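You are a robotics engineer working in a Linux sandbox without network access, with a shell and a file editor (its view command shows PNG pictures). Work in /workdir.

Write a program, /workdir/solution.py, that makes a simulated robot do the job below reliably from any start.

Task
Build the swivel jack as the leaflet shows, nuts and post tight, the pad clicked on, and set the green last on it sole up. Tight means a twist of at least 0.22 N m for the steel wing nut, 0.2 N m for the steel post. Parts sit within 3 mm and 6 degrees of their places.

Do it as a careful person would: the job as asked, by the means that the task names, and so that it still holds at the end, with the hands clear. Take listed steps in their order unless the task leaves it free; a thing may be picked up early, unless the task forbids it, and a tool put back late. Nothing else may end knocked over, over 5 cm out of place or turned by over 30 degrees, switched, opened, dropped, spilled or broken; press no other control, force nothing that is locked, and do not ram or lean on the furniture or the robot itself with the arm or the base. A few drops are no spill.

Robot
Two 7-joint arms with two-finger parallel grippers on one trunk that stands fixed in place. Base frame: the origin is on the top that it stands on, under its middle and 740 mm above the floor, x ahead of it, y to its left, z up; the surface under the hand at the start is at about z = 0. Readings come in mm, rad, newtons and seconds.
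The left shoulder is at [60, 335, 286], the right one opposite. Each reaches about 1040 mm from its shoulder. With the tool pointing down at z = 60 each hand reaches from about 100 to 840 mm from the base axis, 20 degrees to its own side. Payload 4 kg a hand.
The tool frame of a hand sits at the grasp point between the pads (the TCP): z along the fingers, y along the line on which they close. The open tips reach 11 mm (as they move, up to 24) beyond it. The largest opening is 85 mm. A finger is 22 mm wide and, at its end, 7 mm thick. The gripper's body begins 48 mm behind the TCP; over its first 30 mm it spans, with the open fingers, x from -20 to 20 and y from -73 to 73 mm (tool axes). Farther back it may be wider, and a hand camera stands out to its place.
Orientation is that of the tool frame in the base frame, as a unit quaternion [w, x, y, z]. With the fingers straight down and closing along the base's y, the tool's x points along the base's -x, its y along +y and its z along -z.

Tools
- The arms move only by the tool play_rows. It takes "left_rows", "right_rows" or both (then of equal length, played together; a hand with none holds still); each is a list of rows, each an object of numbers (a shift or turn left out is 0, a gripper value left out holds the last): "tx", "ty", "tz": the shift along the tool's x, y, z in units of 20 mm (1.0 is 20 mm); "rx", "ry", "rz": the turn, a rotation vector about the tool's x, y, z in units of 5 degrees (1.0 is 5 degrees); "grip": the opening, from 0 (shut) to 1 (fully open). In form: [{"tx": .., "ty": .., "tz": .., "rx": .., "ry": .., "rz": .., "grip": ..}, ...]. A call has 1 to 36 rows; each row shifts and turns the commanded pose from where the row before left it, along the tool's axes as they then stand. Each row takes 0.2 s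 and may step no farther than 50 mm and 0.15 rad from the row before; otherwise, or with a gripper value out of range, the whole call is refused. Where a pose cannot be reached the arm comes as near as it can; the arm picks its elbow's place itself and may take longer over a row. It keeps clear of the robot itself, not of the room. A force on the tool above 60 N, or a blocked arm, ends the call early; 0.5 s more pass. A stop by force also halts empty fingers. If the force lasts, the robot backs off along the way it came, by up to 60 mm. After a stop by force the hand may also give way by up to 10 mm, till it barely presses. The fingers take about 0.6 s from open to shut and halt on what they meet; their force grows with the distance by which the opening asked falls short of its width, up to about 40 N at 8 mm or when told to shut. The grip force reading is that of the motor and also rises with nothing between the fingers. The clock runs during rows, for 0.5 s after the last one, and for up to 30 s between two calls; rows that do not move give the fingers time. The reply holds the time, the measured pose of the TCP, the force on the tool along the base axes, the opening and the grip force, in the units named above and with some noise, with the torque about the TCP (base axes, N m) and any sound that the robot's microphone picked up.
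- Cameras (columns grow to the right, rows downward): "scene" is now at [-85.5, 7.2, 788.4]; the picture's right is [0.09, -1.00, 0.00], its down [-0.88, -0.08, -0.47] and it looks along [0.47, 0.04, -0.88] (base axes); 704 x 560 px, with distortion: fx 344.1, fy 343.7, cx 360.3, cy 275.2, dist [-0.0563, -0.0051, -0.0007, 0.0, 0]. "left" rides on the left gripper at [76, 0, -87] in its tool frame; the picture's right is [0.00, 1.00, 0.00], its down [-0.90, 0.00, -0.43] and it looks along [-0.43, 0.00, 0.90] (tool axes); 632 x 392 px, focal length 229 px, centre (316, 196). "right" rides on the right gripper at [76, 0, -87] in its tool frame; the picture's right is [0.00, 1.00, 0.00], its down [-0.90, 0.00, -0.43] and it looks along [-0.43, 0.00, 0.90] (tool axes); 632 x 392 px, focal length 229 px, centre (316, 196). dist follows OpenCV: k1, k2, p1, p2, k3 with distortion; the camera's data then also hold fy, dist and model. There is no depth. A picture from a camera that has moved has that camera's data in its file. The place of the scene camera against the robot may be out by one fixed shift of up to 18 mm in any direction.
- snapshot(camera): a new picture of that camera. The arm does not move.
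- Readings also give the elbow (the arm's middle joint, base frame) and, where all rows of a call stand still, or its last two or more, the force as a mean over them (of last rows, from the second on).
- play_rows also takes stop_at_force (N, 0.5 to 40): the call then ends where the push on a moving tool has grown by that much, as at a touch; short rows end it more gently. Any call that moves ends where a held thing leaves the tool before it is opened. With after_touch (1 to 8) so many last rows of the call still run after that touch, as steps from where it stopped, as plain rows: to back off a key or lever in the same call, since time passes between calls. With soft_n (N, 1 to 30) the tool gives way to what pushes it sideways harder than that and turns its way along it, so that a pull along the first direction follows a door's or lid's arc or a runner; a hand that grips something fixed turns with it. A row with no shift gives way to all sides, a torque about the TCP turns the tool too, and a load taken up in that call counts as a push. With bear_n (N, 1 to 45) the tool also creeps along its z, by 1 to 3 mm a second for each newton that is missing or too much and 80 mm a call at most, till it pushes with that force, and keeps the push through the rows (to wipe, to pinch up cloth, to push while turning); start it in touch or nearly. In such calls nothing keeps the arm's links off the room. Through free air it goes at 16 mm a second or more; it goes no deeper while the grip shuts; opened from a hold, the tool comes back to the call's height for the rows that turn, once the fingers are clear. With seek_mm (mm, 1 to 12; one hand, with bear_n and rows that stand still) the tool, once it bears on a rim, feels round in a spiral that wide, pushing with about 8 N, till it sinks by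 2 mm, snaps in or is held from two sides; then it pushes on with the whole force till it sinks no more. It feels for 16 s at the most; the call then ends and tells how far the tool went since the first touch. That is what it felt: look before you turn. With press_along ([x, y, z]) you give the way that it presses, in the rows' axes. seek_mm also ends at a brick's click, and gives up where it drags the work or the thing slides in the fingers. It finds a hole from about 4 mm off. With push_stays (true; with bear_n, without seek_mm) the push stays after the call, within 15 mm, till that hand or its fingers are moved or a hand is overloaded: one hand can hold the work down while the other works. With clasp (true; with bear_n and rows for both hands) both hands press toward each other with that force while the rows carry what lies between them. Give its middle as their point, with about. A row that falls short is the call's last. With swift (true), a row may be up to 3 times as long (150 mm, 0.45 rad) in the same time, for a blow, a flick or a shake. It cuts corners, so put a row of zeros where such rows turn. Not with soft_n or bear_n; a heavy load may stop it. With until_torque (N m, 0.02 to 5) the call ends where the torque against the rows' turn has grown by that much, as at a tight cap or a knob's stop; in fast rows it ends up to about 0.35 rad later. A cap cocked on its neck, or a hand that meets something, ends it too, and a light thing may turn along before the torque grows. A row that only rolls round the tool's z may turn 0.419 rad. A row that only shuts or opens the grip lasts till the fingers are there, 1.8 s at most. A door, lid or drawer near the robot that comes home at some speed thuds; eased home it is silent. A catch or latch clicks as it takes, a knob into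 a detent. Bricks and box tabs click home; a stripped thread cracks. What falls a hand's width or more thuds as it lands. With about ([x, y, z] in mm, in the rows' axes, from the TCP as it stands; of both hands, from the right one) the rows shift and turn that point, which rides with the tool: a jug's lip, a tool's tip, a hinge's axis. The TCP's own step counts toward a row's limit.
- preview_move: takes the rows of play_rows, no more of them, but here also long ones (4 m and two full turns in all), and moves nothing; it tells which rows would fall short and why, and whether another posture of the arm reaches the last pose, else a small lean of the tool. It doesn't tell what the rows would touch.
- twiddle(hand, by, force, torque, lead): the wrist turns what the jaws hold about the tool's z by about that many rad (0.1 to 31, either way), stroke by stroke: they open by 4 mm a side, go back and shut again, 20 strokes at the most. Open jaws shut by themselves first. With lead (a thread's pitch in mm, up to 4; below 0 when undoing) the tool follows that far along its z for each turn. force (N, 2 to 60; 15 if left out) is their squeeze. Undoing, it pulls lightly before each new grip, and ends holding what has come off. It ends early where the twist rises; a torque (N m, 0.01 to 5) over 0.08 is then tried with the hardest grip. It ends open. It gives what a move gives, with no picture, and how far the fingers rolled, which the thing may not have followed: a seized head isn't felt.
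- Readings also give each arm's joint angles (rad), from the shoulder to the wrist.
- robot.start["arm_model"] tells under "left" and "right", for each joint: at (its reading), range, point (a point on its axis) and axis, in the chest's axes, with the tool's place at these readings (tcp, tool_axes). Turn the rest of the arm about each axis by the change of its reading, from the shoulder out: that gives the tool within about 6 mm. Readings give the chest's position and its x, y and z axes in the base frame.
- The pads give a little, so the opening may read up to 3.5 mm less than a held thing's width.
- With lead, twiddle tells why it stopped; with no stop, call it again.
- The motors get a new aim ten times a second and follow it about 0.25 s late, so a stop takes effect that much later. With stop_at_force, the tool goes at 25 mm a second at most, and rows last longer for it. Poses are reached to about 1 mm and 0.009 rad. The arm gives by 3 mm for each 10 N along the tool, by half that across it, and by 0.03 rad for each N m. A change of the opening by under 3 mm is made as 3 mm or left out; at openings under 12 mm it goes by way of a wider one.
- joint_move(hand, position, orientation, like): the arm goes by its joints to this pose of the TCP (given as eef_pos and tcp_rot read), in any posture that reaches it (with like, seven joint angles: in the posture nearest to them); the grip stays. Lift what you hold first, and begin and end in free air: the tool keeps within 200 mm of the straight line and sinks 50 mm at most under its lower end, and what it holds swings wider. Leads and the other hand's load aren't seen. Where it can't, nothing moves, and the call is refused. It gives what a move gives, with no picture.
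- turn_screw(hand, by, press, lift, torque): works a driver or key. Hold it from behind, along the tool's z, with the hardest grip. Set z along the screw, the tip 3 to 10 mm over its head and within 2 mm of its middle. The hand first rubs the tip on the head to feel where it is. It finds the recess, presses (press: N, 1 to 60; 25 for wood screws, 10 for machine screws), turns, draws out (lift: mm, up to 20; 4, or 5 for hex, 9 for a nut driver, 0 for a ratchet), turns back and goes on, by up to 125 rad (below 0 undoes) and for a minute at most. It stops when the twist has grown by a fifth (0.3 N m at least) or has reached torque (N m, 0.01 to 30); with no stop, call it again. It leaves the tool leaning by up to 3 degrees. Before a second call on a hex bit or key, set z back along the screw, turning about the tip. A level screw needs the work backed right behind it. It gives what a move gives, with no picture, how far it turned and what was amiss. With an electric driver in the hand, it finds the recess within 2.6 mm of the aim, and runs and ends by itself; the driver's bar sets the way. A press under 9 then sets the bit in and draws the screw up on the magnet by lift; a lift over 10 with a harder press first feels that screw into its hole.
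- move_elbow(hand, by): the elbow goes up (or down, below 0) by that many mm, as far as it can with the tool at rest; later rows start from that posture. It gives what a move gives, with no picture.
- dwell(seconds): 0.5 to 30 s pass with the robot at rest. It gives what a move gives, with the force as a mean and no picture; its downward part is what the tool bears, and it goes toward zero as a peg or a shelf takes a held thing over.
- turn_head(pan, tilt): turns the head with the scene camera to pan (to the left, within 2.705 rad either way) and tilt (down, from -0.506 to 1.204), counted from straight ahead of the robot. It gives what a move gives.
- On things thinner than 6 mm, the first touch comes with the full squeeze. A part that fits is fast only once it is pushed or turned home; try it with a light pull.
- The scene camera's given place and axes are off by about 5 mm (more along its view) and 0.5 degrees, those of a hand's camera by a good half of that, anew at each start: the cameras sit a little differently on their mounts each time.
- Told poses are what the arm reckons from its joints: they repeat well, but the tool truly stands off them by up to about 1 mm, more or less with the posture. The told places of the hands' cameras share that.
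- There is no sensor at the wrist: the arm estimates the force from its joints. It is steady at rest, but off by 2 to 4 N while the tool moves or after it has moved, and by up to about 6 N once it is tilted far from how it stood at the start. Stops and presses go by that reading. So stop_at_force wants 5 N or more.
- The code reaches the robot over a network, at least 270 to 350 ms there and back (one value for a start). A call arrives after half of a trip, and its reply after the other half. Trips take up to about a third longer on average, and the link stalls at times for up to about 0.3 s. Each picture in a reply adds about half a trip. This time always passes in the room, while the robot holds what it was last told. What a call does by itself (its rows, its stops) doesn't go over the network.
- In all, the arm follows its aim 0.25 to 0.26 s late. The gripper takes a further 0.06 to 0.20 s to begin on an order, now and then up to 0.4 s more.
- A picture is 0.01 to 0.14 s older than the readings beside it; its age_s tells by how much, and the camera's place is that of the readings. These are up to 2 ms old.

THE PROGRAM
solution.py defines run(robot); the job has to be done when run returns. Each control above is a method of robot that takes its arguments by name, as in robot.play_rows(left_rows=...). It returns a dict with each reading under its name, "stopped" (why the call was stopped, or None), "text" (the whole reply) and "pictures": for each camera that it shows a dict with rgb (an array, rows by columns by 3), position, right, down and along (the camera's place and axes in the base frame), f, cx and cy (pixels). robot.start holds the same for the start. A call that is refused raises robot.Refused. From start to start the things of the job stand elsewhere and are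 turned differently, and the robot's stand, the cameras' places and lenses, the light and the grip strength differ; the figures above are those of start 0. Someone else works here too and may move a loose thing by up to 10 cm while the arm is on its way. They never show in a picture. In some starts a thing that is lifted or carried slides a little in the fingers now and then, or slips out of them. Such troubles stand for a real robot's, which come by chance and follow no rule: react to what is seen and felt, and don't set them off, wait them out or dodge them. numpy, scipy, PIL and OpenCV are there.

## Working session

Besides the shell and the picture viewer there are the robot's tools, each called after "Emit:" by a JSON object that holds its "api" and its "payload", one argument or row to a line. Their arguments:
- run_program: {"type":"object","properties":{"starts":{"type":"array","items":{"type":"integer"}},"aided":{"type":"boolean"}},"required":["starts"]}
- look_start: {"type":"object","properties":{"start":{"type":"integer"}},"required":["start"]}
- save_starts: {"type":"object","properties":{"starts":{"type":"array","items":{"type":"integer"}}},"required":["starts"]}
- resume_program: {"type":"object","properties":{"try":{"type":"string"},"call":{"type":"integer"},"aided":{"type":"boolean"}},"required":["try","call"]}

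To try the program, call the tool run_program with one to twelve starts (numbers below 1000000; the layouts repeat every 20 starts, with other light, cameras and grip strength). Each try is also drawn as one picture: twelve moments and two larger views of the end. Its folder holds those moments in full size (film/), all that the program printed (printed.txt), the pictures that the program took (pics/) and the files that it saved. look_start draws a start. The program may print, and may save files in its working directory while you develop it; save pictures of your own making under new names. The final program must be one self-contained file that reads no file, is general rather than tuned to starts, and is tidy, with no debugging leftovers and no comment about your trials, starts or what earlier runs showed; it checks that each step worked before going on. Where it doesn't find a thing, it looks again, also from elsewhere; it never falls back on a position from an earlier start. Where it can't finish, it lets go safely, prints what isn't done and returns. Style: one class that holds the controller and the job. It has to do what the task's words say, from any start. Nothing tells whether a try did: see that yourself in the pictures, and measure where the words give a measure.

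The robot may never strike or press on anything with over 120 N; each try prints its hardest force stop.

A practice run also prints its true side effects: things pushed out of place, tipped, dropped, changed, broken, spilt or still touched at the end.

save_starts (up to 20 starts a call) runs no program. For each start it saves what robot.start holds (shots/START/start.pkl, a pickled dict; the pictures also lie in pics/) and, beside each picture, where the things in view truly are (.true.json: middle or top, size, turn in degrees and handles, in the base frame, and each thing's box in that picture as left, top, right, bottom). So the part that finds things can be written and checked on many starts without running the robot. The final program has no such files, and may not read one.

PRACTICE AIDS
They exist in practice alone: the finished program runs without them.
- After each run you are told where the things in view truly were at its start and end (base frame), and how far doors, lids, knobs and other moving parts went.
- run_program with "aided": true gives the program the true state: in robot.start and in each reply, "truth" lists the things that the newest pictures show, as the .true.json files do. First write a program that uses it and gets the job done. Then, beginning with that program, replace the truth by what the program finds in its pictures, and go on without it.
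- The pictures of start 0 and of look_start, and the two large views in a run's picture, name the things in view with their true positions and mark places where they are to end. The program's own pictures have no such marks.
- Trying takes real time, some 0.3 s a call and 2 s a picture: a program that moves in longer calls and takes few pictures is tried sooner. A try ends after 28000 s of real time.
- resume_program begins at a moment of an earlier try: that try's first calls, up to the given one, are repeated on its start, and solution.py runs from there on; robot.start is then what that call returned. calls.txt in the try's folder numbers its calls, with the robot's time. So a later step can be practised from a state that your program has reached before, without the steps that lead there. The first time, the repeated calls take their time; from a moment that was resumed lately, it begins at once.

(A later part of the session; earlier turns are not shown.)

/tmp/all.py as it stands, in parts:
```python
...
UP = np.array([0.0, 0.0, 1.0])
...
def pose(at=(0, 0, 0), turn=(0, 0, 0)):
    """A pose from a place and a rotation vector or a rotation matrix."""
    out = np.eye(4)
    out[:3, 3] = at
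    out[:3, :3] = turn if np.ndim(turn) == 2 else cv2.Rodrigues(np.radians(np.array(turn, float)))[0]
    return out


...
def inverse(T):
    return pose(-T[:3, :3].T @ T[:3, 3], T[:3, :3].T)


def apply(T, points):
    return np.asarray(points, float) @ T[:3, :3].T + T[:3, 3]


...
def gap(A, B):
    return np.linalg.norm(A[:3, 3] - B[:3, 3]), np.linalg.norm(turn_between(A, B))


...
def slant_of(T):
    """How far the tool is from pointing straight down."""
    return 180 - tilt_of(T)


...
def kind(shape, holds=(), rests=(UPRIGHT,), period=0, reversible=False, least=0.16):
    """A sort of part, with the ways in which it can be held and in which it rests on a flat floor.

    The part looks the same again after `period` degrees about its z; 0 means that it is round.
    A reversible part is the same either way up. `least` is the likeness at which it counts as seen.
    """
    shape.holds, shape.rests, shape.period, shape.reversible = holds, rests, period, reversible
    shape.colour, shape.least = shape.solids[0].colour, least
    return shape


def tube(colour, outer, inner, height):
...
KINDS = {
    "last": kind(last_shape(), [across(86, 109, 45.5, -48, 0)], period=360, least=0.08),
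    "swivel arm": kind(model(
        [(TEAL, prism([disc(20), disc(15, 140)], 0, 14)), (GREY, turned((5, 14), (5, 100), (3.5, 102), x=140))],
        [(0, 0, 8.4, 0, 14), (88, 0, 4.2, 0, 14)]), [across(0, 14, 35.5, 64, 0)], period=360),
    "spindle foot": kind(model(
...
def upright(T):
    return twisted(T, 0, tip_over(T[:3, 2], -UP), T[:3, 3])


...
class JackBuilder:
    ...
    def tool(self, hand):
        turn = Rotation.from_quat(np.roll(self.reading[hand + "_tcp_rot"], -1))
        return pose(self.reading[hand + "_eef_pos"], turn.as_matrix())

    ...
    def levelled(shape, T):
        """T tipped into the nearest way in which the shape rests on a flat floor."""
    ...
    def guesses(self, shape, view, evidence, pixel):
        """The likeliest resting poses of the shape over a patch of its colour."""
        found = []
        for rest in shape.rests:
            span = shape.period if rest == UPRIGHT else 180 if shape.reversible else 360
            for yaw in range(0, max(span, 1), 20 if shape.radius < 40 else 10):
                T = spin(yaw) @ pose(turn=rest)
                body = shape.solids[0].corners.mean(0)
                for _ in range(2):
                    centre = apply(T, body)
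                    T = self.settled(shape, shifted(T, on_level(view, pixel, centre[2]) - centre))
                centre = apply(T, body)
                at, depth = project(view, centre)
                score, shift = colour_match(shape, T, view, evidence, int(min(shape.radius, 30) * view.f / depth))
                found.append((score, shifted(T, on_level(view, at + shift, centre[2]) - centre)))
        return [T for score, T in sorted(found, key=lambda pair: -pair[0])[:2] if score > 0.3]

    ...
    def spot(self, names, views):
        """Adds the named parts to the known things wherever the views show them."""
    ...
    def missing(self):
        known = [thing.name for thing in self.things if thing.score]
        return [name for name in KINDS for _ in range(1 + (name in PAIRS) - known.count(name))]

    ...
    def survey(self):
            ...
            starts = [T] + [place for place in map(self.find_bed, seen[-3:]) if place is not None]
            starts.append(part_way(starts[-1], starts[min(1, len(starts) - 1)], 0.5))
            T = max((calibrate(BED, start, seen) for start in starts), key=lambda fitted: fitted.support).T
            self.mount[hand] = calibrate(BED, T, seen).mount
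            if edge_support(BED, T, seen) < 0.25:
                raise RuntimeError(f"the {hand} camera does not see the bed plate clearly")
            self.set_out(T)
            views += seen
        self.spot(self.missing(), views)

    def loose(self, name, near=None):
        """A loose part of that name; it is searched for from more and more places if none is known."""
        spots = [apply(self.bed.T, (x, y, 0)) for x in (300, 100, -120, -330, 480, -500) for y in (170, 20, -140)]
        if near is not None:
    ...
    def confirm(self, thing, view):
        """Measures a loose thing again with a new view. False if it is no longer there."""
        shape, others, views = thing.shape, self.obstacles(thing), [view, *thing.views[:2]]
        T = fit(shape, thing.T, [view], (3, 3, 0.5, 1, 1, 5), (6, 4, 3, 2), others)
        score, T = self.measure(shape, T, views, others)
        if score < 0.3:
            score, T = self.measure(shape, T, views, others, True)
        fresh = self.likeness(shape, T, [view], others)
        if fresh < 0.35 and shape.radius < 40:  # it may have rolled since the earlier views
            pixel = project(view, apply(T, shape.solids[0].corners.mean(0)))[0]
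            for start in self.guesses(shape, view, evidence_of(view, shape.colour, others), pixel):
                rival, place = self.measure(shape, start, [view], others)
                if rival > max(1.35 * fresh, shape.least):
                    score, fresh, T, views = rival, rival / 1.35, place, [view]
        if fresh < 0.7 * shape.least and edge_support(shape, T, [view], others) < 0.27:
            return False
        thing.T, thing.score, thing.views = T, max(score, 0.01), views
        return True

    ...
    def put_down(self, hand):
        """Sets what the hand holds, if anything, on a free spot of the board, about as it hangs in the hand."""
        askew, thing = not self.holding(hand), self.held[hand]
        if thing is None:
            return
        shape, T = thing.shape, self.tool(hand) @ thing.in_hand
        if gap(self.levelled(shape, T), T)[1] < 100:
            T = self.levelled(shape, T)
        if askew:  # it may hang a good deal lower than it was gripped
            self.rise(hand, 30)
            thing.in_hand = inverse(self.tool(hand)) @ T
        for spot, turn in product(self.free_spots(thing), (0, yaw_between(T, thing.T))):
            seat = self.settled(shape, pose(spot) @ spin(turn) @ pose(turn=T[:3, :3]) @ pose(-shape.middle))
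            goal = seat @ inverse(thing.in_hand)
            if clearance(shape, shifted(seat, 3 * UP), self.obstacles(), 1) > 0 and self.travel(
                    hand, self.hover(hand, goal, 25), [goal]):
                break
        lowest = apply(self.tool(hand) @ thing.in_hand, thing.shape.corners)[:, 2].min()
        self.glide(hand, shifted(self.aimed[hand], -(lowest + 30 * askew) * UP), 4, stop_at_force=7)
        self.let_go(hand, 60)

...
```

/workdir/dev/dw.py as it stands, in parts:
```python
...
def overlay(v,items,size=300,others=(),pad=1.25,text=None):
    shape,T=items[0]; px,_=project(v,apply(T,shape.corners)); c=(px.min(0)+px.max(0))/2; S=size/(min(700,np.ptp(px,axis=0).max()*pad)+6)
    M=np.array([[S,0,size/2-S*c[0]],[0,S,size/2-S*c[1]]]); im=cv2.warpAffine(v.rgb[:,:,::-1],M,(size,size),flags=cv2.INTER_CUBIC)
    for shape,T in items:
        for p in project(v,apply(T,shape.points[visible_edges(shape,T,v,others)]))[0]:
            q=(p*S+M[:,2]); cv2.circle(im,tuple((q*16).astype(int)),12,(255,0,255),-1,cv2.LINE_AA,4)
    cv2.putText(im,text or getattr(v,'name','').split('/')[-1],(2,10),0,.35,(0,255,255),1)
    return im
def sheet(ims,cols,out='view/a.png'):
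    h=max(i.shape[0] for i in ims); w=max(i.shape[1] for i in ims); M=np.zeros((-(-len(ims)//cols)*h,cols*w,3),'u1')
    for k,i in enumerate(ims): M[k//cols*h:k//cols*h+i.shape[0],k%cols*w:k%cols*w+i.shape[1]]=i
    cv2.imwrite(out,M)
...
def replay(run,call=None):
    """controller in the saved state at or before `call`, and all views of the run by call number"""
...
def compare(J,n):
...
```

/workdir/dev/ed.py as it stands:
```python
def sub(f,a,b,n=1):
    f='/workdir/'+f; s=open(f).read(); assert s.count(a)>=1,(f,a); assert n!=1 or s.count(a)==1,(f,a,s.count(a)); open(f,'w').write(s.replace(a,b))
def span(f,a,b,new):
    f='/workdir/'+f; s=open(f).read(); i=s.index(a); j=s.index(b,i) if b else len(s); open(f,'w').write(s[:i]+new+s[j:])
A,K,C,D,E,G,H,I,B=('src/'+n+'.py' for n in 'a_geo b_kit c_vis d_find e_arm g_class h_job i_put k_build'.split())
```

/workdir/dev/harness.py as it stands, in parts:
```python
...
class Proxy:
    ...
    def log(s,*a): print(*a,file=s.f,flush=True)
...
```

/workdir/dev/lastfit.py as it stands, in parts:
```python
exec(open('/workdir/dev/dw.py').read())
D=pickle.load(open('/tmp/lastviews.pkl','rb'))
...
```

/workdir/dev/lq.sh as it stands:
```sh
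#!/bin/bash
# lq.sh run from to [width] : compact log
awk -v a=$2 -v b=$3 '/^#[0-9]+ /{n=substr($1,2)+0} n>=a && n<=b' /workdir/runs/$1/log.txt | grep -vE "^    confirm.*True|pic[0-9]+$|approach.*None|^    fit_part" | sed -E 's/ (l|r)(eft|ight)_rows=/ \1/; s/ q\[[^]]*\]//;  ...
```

View /workdir/view/a.png

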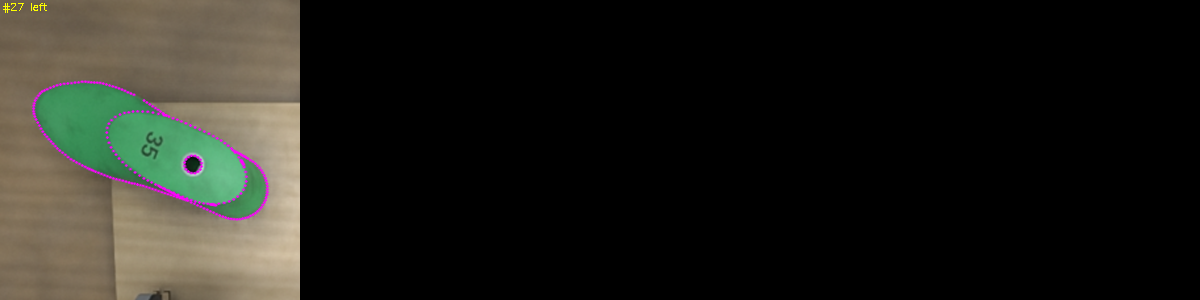

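```bash
cd /workdir; for a in "30 35 39" "38 66 75" "39 44 48"; do set -- $a; awk -v a=$2 -v b=$3 '/^#[0-9]+ /{n=substr($1,2)+0} n>=a && n<=b' runs/021_start$1/log.txt | grep -vE "pic[0-9]" | sed -E 's/ M\[[^]]*\]//; s/ g[0-9.]+//; s/would fall short//' | cut -c1-230; done
```

```text
    spot  -> None <swivel arm [440.8 355.6  11.7  -0.   -0.1 -91. ] s0.50> <spindle foot [432.3 461.2  11.8  -0.    0.   90.3] s0.40> <saddle [ 397.  -193.2   11.8    0.     0.    -8.3] s0.35> <index pin [343.1  80.9  20.9 -11.7  
    survey  -> None 
===== survey  done at call 35 t 55.7
    approach <wing nut [158.9 -31.5   8.3  59.8 -82.3 -82.3] s0.48> . -> None 
    approach <wing nut [158.9 -31.5   8.3  59.8 -82.3 -82.3] s0.48> . -> None 
    approach <wing nut [158.9 -31.5   8.3  59.8 -82.3 -82.3] s0.48> . -> None 
#37 t77 c0  left_rows=17 p[140.9, -25.8, 90.6] F[1.5, 0.0, 0.3] w85.3 q[0.8, 0.6, -0.6, 2.0, 0.2, 0.8, -1.2] 
    confirm <spacer [111.6  63.7   0.    0.    0.   -2.5] s0.62> . -> True by [-0. -0. -0.]
    confirm <post [251.1  12.1  11.8  -0.    0.   -4. ] s0.43> . -> True by [ 0.1 -0.7 -0. ]
    confirm <wing nut [140.5 -70.1   8.3  87.   27.1  27.1] s0.45> . -> True by [-0.2 -0.6 -0. ]
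    confirm <wing nut [158.7 -32.3   8.2  59.6 -82.6 -82.6] s0.49> . -> True by [-0.2 -0.8 -0. ]
    press_wings left <wing nut [158.7 -32.3   8.2  59.6 -82.6 -82.6] s0.49> -> False 
    approach <wing nut [158.7 -32.3   8.2  59.6 -82.6 -82.6] s0.49> . -> None 
    approach <wing nut [140.5 -70.1   8.3  87.   27.1  27.1] s0.45> . -> None 
    approach <wing nut [140.5 -70.1   8.3  87.   27.1  27.1] s0.45> . -> None 
    approach <wing nut [140.5 -70.1   8.3  87.   27.1  27.1] s0.45> . -> None 
    approach <wing nut [140.5 -70.1   8.3  87.   27.1  27.1] s0.45> . -> None 
    shun left [141.5 -80.8  25.8 -68.9 166.3   0. ] -> None 
#66 t124 c0  right_rows=1 p[369.2, -86.6, 35.4] F[-2.2, -3.1, 3.0] w46.8 q[1.7, 1.2, 0.9, 1.7, -0.1, 1.0, -2.0] 
#67 t125 c0  right_rows=3 p[369.1, -87.0, 78.2] F[-1.2, -4.6, 1.9] w46.8 q[1.7, 1.2, 1.0, 1.7, -0.0, 1.1, -2.0] 
    approach <wing nut [187.3 -66.    8.3  68.5  70.6  70.6] s0.43> . -> None 
    approach <wing nut [187.3 -66.    8.3  68.5  70.6  70.6] s0.43> . -> None 
#68 t129 c2 move_elbow hand=right by=88.43362386396078 p[368.8, -86.3, 77.6] F[-0.3, -2.4, 3.7] w46.8 q[1.3, 0.9, 0.2, 1.7, 0.6, 1.2, -2.6] 
#70 t134 c0  right_rows=15 p[167.6, -67.3, 105.4] F[1.5, 0.6, 1.6] w85.2 q[0.8, 0.4, -0.5, 2.3, 0.3, 0.6, -1.5] 
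    confirm <spacer [ 145.3 -161.9    0.    -0.     0.    -2.1] s0.68> . -> True by [ 0.1  0.1 -0. ]
    confirm <spacer [173.9  32.8   0.    0.    0.    1. ] s0.64> . -> True by [0.2 0.2 0. ]
    confirm <wing nut [187.4 -65.9   8.3  68.6  70.3  70.3] s0.54> . -> True by [ 0.2  0.1 -0. ]
    press_wings right <wing nut [187.4 -65.9   8.3  68.6  70.3  70.3] s0.54> -> False 
    approach <wing nut [187.4 -65.9   8.3  68.6  70.3  70.3] s0.54> . -> None 
#73 t141 c0  right_rows=1 p[206.4, -66.1, 89.7] F[1.2, 0.3, 1.8] w85.2 q[0.5, 0.5, -0.6, 2.2, 0.3, 0.6, -1.3] 
    confirm <spacer [173.9  33.    0.   -0.    0.    3. ] s0.63> . -> True by [-0.   0.2  0. ]
    confirm <wing nut [187.3 -65.9   8.3  68.6  70.3  70.3] s0.54> . -> True by [-0.2  0.   0. ]
    press_wings right <wing nut [187.3 -65.9   8.3  68.6  70.3  70.3] s0.54> -> False 
    approach <wing nut [187.3 -65.9   8.3  68.6  70.3  70.3] s0.54> . -> None 
#44 t111 c0 joint_move hand=left p[428.1, 743.4, 330.0] F[1.3, -0.1, 0.2] w85.2 q[-0.9, 0.2, -0.1, 1.9, -0.0, 0.4, 0.0] 
    untwist left 2.30 -> True 
#46 t117 c0  left_rows=24 p[114.5, 101.2, 88.8] F[-0.8, 2.2, 1.0] w85.2 q[0.7, 0.4, -0.5, 2.4, 0.0, 0.4, -1.3] 
    confirm <wing nut [122.1 113.9   8.2  82.3 -61.1 -84.6] s0.44> . -> True by [-7.5  8.5  0. ]
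    spot  -> None <wing nut [ 131.6  -17.3    8.3    3.9 -125.5 -125.5] s0.42>
    press_wings left <wing nut [122.1 113.9   8.2  82.3 -61.1 -84.6] s0.44> -> False 
    approach <wing nut [122.1 113.9   8.2  82.3 -61.1 -84.6] s0.44> . -> None 
```

```bash
cd /workdir; python3 - <<'E'
exec(open('/workdir/dev/ed.py').read())
sub(K,'''    shape.colour, shape.least = shape.solids[0].colour, least
''','''    shape.colour, shape.least = shape.solids[0].colour, least
    coloured = np.vstack([piece.corners for piece in shape.solids if piece.colour == shape.colour])
    shape.body = (coloured.min(0) + coloured.max(0)) / 2
''')
sub(G,'''                body = shape.solids[0].corners.mean(0)
                for _ in range(2):
                    centre = apply(T, body)''','''                for _ in range(2):
                    centre = apply(T, shape.body)''')
sub(G,'''                centre = apply(T, body)
''','''                centre = apply(T, shape.body)
''')
sub(H,'''apply(T, shape.solids[0].corners.mean(0)))[0]''','''apply(T, shape.body))[0]''')
sub(H,'''        self.spot(self.missing(), views)

    def loose''','''        self.spot(self.missing(), views)
        for name in ("last", "swivel arm", "sleeve", "spindle foot"):  # the tall ones, which a hand could run into
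            self.loose(name)

    def loose''')
sub(I,'''        shape, T = thing.shape, self.tool(hand) @ thing.in_hand
        if gap(self.levelled(shape, T), T)[1] < 100:
            T = self.levelled(shape, T)
''','''        shape, erect = thing.shape, upright(self.tool(hand)) @ thing.in_hand
        rests = [self.levelled(shape, T) for T in (self.tool(hand) @ thing.in_hand, erect)]
        T = next((T for T in rests if slant_of(T @ inverse(thing.in_hand)) < 60), erect)
''')
E
cat > /tmp/t.py <<'E'
exec(open('/workdir/dev/dw.py').read())
for run in sorted(glob.glob('runs/019*')+glob.glob('runs/017*')):
    run=run.split('/')[-1]; n=int(run.split('start')[1]); J,V=replay(run,0)
    end=int([l for l in open(f'runs/{run}/log.txt') if '===== survey' in l][0].split('call')[1].split()[0])
    vs=[v for k,v in V.items() if k<=end]; J.things=J.things[:1]; t0=time.time(); J.spot(J.missing(),vs)
    print(run,f'{time.time()-t0:.0f}s',[f'last s{t.score:.2f}' for t in J.things if t.name=='last'],compare(J,n),flush=True)
E
timeout 575 python3 /tmp/t.py
```

```text
017_start20 8s ['last s0.40'] ['index block d3.0 tilt 11/0 s0.39']
017_start21 8s ['last s0.42'] ['wing nut d3.7 tilt 99/90 s0.21']
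017_start22 9s ['last s0.28'] ['index block d1.5 tilt 6/0 s0.43']
017_start23 9s ['last s0.31'] ['index block d3.3 tilt 0/13 s0.30']
017_start24 9s ['last s0.29'] ['black collar MISSING [273.0, -222.0, 16.0]']
017_start25 9s ['last s0.44'] ['spacer d223.6 tilt 0/0 s0.64', 'saddle d5.0 tilt 0/32 s0.18']
017_start26 11s ['last s0.37'] ['index block d3.3 tilt 20/0 s0.32']
017_start27 10s ['last s0.35'] ['index block MISSING [294.0, 551.0, 20.0]', 'brass last pin MISSING [488.0, -77.0, 33.0]']
017_start28 9s ['last s0.49'] ['bearing ring d6.8 tilt 0/0 s0.46', 'collar d5.5 tilt 0/29 s0.38', 'brass last pin MISSING [438.0, -77.0, 33.0]', 'sleeve d6.6 tilt 0/0 s0.49', 'spacer d6.8 tilt 0/0 s0.60', 'spacer d4.3 tilt 0/0 s0.32', 'wing nut d5.5 tilt 90/90 s0.28', 'wing nut d4.4 tilt 90/90 s0.63']Traceback (most recent call last):
  File "/tmp/t.py", line 4, in <module>
    end=int([l for l in open(f'runs/{run}/log.txt') if '===== survey' in l][0].split('call')[1].split()[0])
            ~~~~~~~~~~~~~~~~~~~~~~~~~~~~~~~~~~~~~~~~~~~~~~~~~~~~~~~~~~~~~~~^^^
IndexError: list index out of range
```

```bash
cd /workdir; grep -n "=====" runs/019_start34/log.txt | head -5; grep -c "<last" runs/019_start3*/log.txt; dev/lq.sh 019_start34 66 135 150 | grep -vE "confirm|preview" | head -70
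```

```text
26:===== survey  done at call 34 t 57.0
67:===== fit_part index block done at call 63 t 115.7
97:===== fit_part spindle foot done at call 81 t 136.3
174:===== fit_part washer done at call 128 t 195.0
runs/019_start30/log.txt:1
runs/019_start31/log.txt:0
runs/019_start32/log.txt:5
runs/019_start33/log.txt:1
runs/019_start34/log.txt:0
runs/019_start35/log.txt:0
runs/019_start36/log.txt:1
runs/019_start37/log.txt:1
runs/019_start38/log.txt:0
runs/019_start39/log.txt:1
 approach <spindle foot [252.7 357.9 12.1 90. ] s0.38> . -> <plan left c1.7 at[254.7 357.9 36.6] lean12 slant12 open70> 
#68 t124 l15 sf=9 p[254.8,357.8,36.7] F[0.3,0.5,2.8] Mz0.07 w70.4 
#69 t126 l1 p[254.8,357.7,36.9] F[1.2,-0.6,6.0] Mz0.11 w52.0 
 held spindle foot w52.0 in_hand [-2.7 -0.2 -3. ] seems [-0.1 0. 0.6] turn -0.3
#71 t128 l3 p[254.6,357.9,76.6] F[-0.6,-0.4,-3.7] Mz-0.12 w52.0 
 take -> True 
#73 t129 l3 p[253.3,232.7,110.0] F[0.4,-1.0,0.2] Mz0.06 w52.0 
 regard spindle foot still [-0.2 -0.4 0.5] turn -0.4 sup 0.10
 refit_bed [-0.2 0.3 -0.4] yaw-0.02 sup0.46 True
#75 t131 l3 p[253.0,232.4,105.8] F[0.2,-1.3,0.4] Mz-0.08 w0.0 r1 the held thing left the tool
 lower h=57.1 of 24 off(tool) [-12. 0.8]
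#76 t132 l1 p[253.0,232.4,105.7] F[0.0,-1.0,0.6] Mz-0.08 w0.0 
 slide_in left . [252.5 233.3 48.7 178.9 -0.2 -19.5] -> False 
#77 t134 l8 p[253.0,232.1,145.6] F[1.7,0.2,1.0] Mz-0.07 w0.0 
#79 t136 l1 p[251.6,233.3,112.0] F[0.4,-1.2,0.3] Mz-0.14 w70.0 
 refit_bed [0.3 -0.3 0. ] yaw-0.03 sup0.49 True
 perch left <spindle foot [250.9 232.7 80.7 0.4 -0.1 90.1] s0.38> . -> [250.8 232.7 23.8 0.1 0.4 -89.4] 
 refit_bed [-0. 0. -0.] yaw0.01 sup0.49 True
 refit spindle foot [-0. -0.5 -0. ] sup0.37
 seated <spindle foot [250.7 232.7 23.7 -89.4] s0.38> left [250.8 233.1 23.7 -89.4] -> True 
 rescue left <spindle foot [250.7 232.7 23.7 -89.4] s0.38> . -> True 
===== fit_part spindle foot done at call 81 t 136.3
#83 t141 l9 p[279.5,536.0,104.5] F[-0.1,-1.5,0.0] Mz-0.03 w85.2 
 approach <washer [273.1 535.2 20.1 1.8] s0.54> . -> <plan left c2.5 at[279.6 535.2 39.7] lean24 slant24 open40> 
#86 t146 l14 sf=9 p[279.8,534.5,39.1] F[1.4,-2.5,0.8] Mz-0.11 w40.4 
#87 t147 l1 p[279.7,534.4,39.1] F[1.6,-2.3,1.2] Mz-0.09 w22.0 
 held washer w22.0 in_hand [0.7 0. 18.2] seems [-1.6 -0. 2.1] turn -1.0
#89 t149 l3 p[279.4,534.6,79.7] F[1.2,-0.4,0.2] Mz-0.18 w22.0 
 take -> True 
#91 t152 l10 p[203.9,232.6,102.6] F[1.3,-0.7,0.8] Mz0.15 w22.0 
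 regard washer SLID [-1.5 -0.1 3.6] turn -0.8 sup 0.63
 refit_bed [0.7 -0.1 0.2] yaw-0.13 sup0.52 True
 refit thread [-0.2 -0.1 0. ] sup0.50
#93 t154 l3 p[206.5,233.1,70.4] F[1.8,-0.6,0.6] Mz0.02 w22.0 
#94 t156 l6 sf=6 p[207.3,232.6,66.3] F[0.6,-1.1,3.5] Mz0.01 w22.0 
 lower h=11.5 of 13 off(tool) [-3.9 0.4]
#95 t157 l1 p[206.9,232.8,66.3] F[1.7,-1.3,5.6] Mz0.02 w22.0 
 start_in left . [206.6 233.1 54.8 176.2 0. -36.9] -> True 
#96 t159 l1 p[205.6,233.8,65.2] F[1.3,0.1,2.9] Mz0.01 w31.6 
#97 t160 l3 p[205.5,233.3,113.6] F[1.6,-0.4,1.0] Mz-0.09 w31.6 
 refit_bed [-0. 0.2 -0.2] yaw0.03 sup0.52 True
 refit washer [-0.1 ] sup0.12
#100 t163 l2 p[205.2,233.6,154.3] F[0.5,-0.6,1.4] Mz-0.14 w85.2 
 refit_bed [-0. 0.1 0.2] yaw0.08 sup0.56 True
 refit washer [-0. 0.1 0. ] sup0.13
 seated <washer [198.1 233.3 33.9 0.1] s0.54> left [198.4 233.1 33.9 -0. ] -> False 
#103 t165 l2 p[204.7,232.8,106.1] F[1.2,-1.9,1.9] Mz-0.03 w40.8 
 refit_bed [-0.1 -0.3 0. ] yaw-0.08 sup0.53 True
 perch left <washer [198.1 233.3 33.9 0.1] s0.54> . -> None 
 rescue left <washer [198.1 233.3 33.9 0.1] s0.54> . -> False 
#106 t169 l7 p[229.7,536.1,104.0] F[1.8,-0.4,1.0] Mz0.02 w84.8 
 approach <washer [223.4 535.2 20.2 -5.1] s0.56> . -> <plan left c2.4 at[230. 535.2 39.7] lean24 slant24 open40> 
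#109 t174 l14 sf=9 p[229.4,534.7,39.9] F[0.8,0.2,0.7] Mz0.03 w40.4 
#110 t175 l1 p[229.4,534.8,40.0] F[1.2,0.3,0.9] Mz0.06 w22.0 
 held washer w22.0 in_hand [1.5 -0.2 18.7] seems [-1.5 -0.1 2. ] turn -0.6
#112 t177 l3 p[230.0,535.0,80.0] F[1.3,-0.6,2.1] Mz0.0 w22.0 
 take -> True 
#114 t181 l7 p[205.4,233.5,103.4] F[1.4,0.0,1.4] Mz-0.05 w20.4 
 regard washer SLID [-1.8 0.3 0.1] turn -0.7 sup 0.66
 refit_bed [0. -0.1 0.1] yaw-0.01 sup0.53 True
 refit thread [-0.1 ] sup0.51
#116 t183 l3 p[205.9,233.4,68.6] F[1.7,0.0,0.9] Mz0.1 w20.4 
#117 t185 l6 sf=6 p[206.3,232.2,64.7] F[2.3,-1.5,2.1] Mz0.05 w20.4 
 lower h=11.8 of 13 off(tool) [-4. 0.9]
#118 t186 l1 p[205.4,232.8,64.8] F[2.8,-1.8,3.5] Mz0.03 w20.4 
 start_in left . [205.5 233.1 52.9 176.1 0.1 -37. ] -> True 
#119 t188 l1 p[203.9,233.4,63.8] F[1.5,0.1,-0.5] Mz0.08 w31.2 
#120 t190 l3 p[204.1,232.9,111.9] F[0.9,-1.8,0.4] Mz-0.1 w31.2 
 refit_bed [-0.2 0.2 -0.1] yaw0.06 sup0.55 True
 refit washer [0.1 ] sup0.14
```

```bash
cd /workdir; cat > /tmp/t.py <<'E'
exec(open('/workdir/dev/dw.py').read())
J,V=replay('019_start34',81); ims=[]; sh=KINDS['washer']
for k in (88,92,98,111,115,121):
    v=V[k]; w=[t for t in v.reading['truth'] if 'washer' in t['name']]; w=min(w,key=lambda t:np.linalg.norm(t['centre']-v.tool[:3,3]))
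    print(k,w['centre'],w['tilt'],'in tool',apply(inverse(v.tool),w['centre']),'tool',v.tool[:3,3])
    ims.append(overlay(v,[(sh,pose(np.array(w['centre'])-2*UP))],300,pad=4))
sheet(ims,3)
E
python3 /tmp/t.py; for f in runs/01[79]*/log.txt; do grep -E "approach <washer.*plan|regard washer SLID|start_in|seated <washer" $f | sed -E 's/.*(lean[0-9]+).*/\1/; s/.*(SLID).*/\1/; s/.*start_in.*-> (.).*/in\1/; s/.*seated.*-> (.).*/seat\1;/' | head -14 | tr '\n' ' '; echo; done
```

```text
88 [273.0, 535.0, 22.0] 0 in tool [ 0.8 -0.6 18.3] tool [279.7 534.4  39.1]
92 [197.0, 232.0, 85.0] 0 in tool [ 0.9  0.6 18.9] tool [203.9 232.6 102.6]
98 [221.0, 240.0, 36.0] 180 in tool [45.1 -6.5 65. ] tool [205.5 233.3 113.6]
111 [223.0, 535.0, 22.0] 0 in tool [ 1.4 -0.2 19. ] tool [229.4 534.8  40. ]
115 [201.0, 233.0, 88.0] 0 in tool [ 2.3  0.4 15.9] tool [205.4 233.5 103.4]
121 [216.0, 229.0, 39.0] 162 in tool [40.3  3.7 61.9] tool [204.1 232.9 111.9]
lean12 inT seatT; lean12 inT seatT; inT 
lean24 inT seatT; lean0 inT seatT; inT 
lean0 inT seatT; lean0 inT seatT; inT 
lean12 inT seatT; lean0 inT seatT; 
lean24 inT seatT; lean0 SLID inT seatT; inT 
lean24 inT seatT; lean0 inT seatT; inT 
lean0 inT seatT; lean0 inT seatT; inT 
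lean12 inT seatT; lean0 inT seatT; 
lean12 inT seatT; lean0 inT seatT; 

lean24 lean24 lean24 inT seatT; lean0 inT seatT; 
lean24 inT seatT; lean0 inT seatT; 
lean0 inT seatT; lean0 inT seatT; inT 
lean12 inT seatT; lean0 inT seatT; 
lean24 SLID inT seatF; lean24 SLID inT seatF; seatT;     self.fit_part("washer", self.place_on(stud, 0, 0, 20, 13, drop=10.7, fine=True, fix=self.start_in)) 
lean0 inT seatT; lean0 inT seatT; inT 
lean12 inT seatT; lean0 inT seatT; 
lean12 inT seatT; lean0 inT seatT; 
lean12 inT seatT; lean0 inT seatT; 
lean24 inT seatT; lean0 SLID inT seatT; 
```

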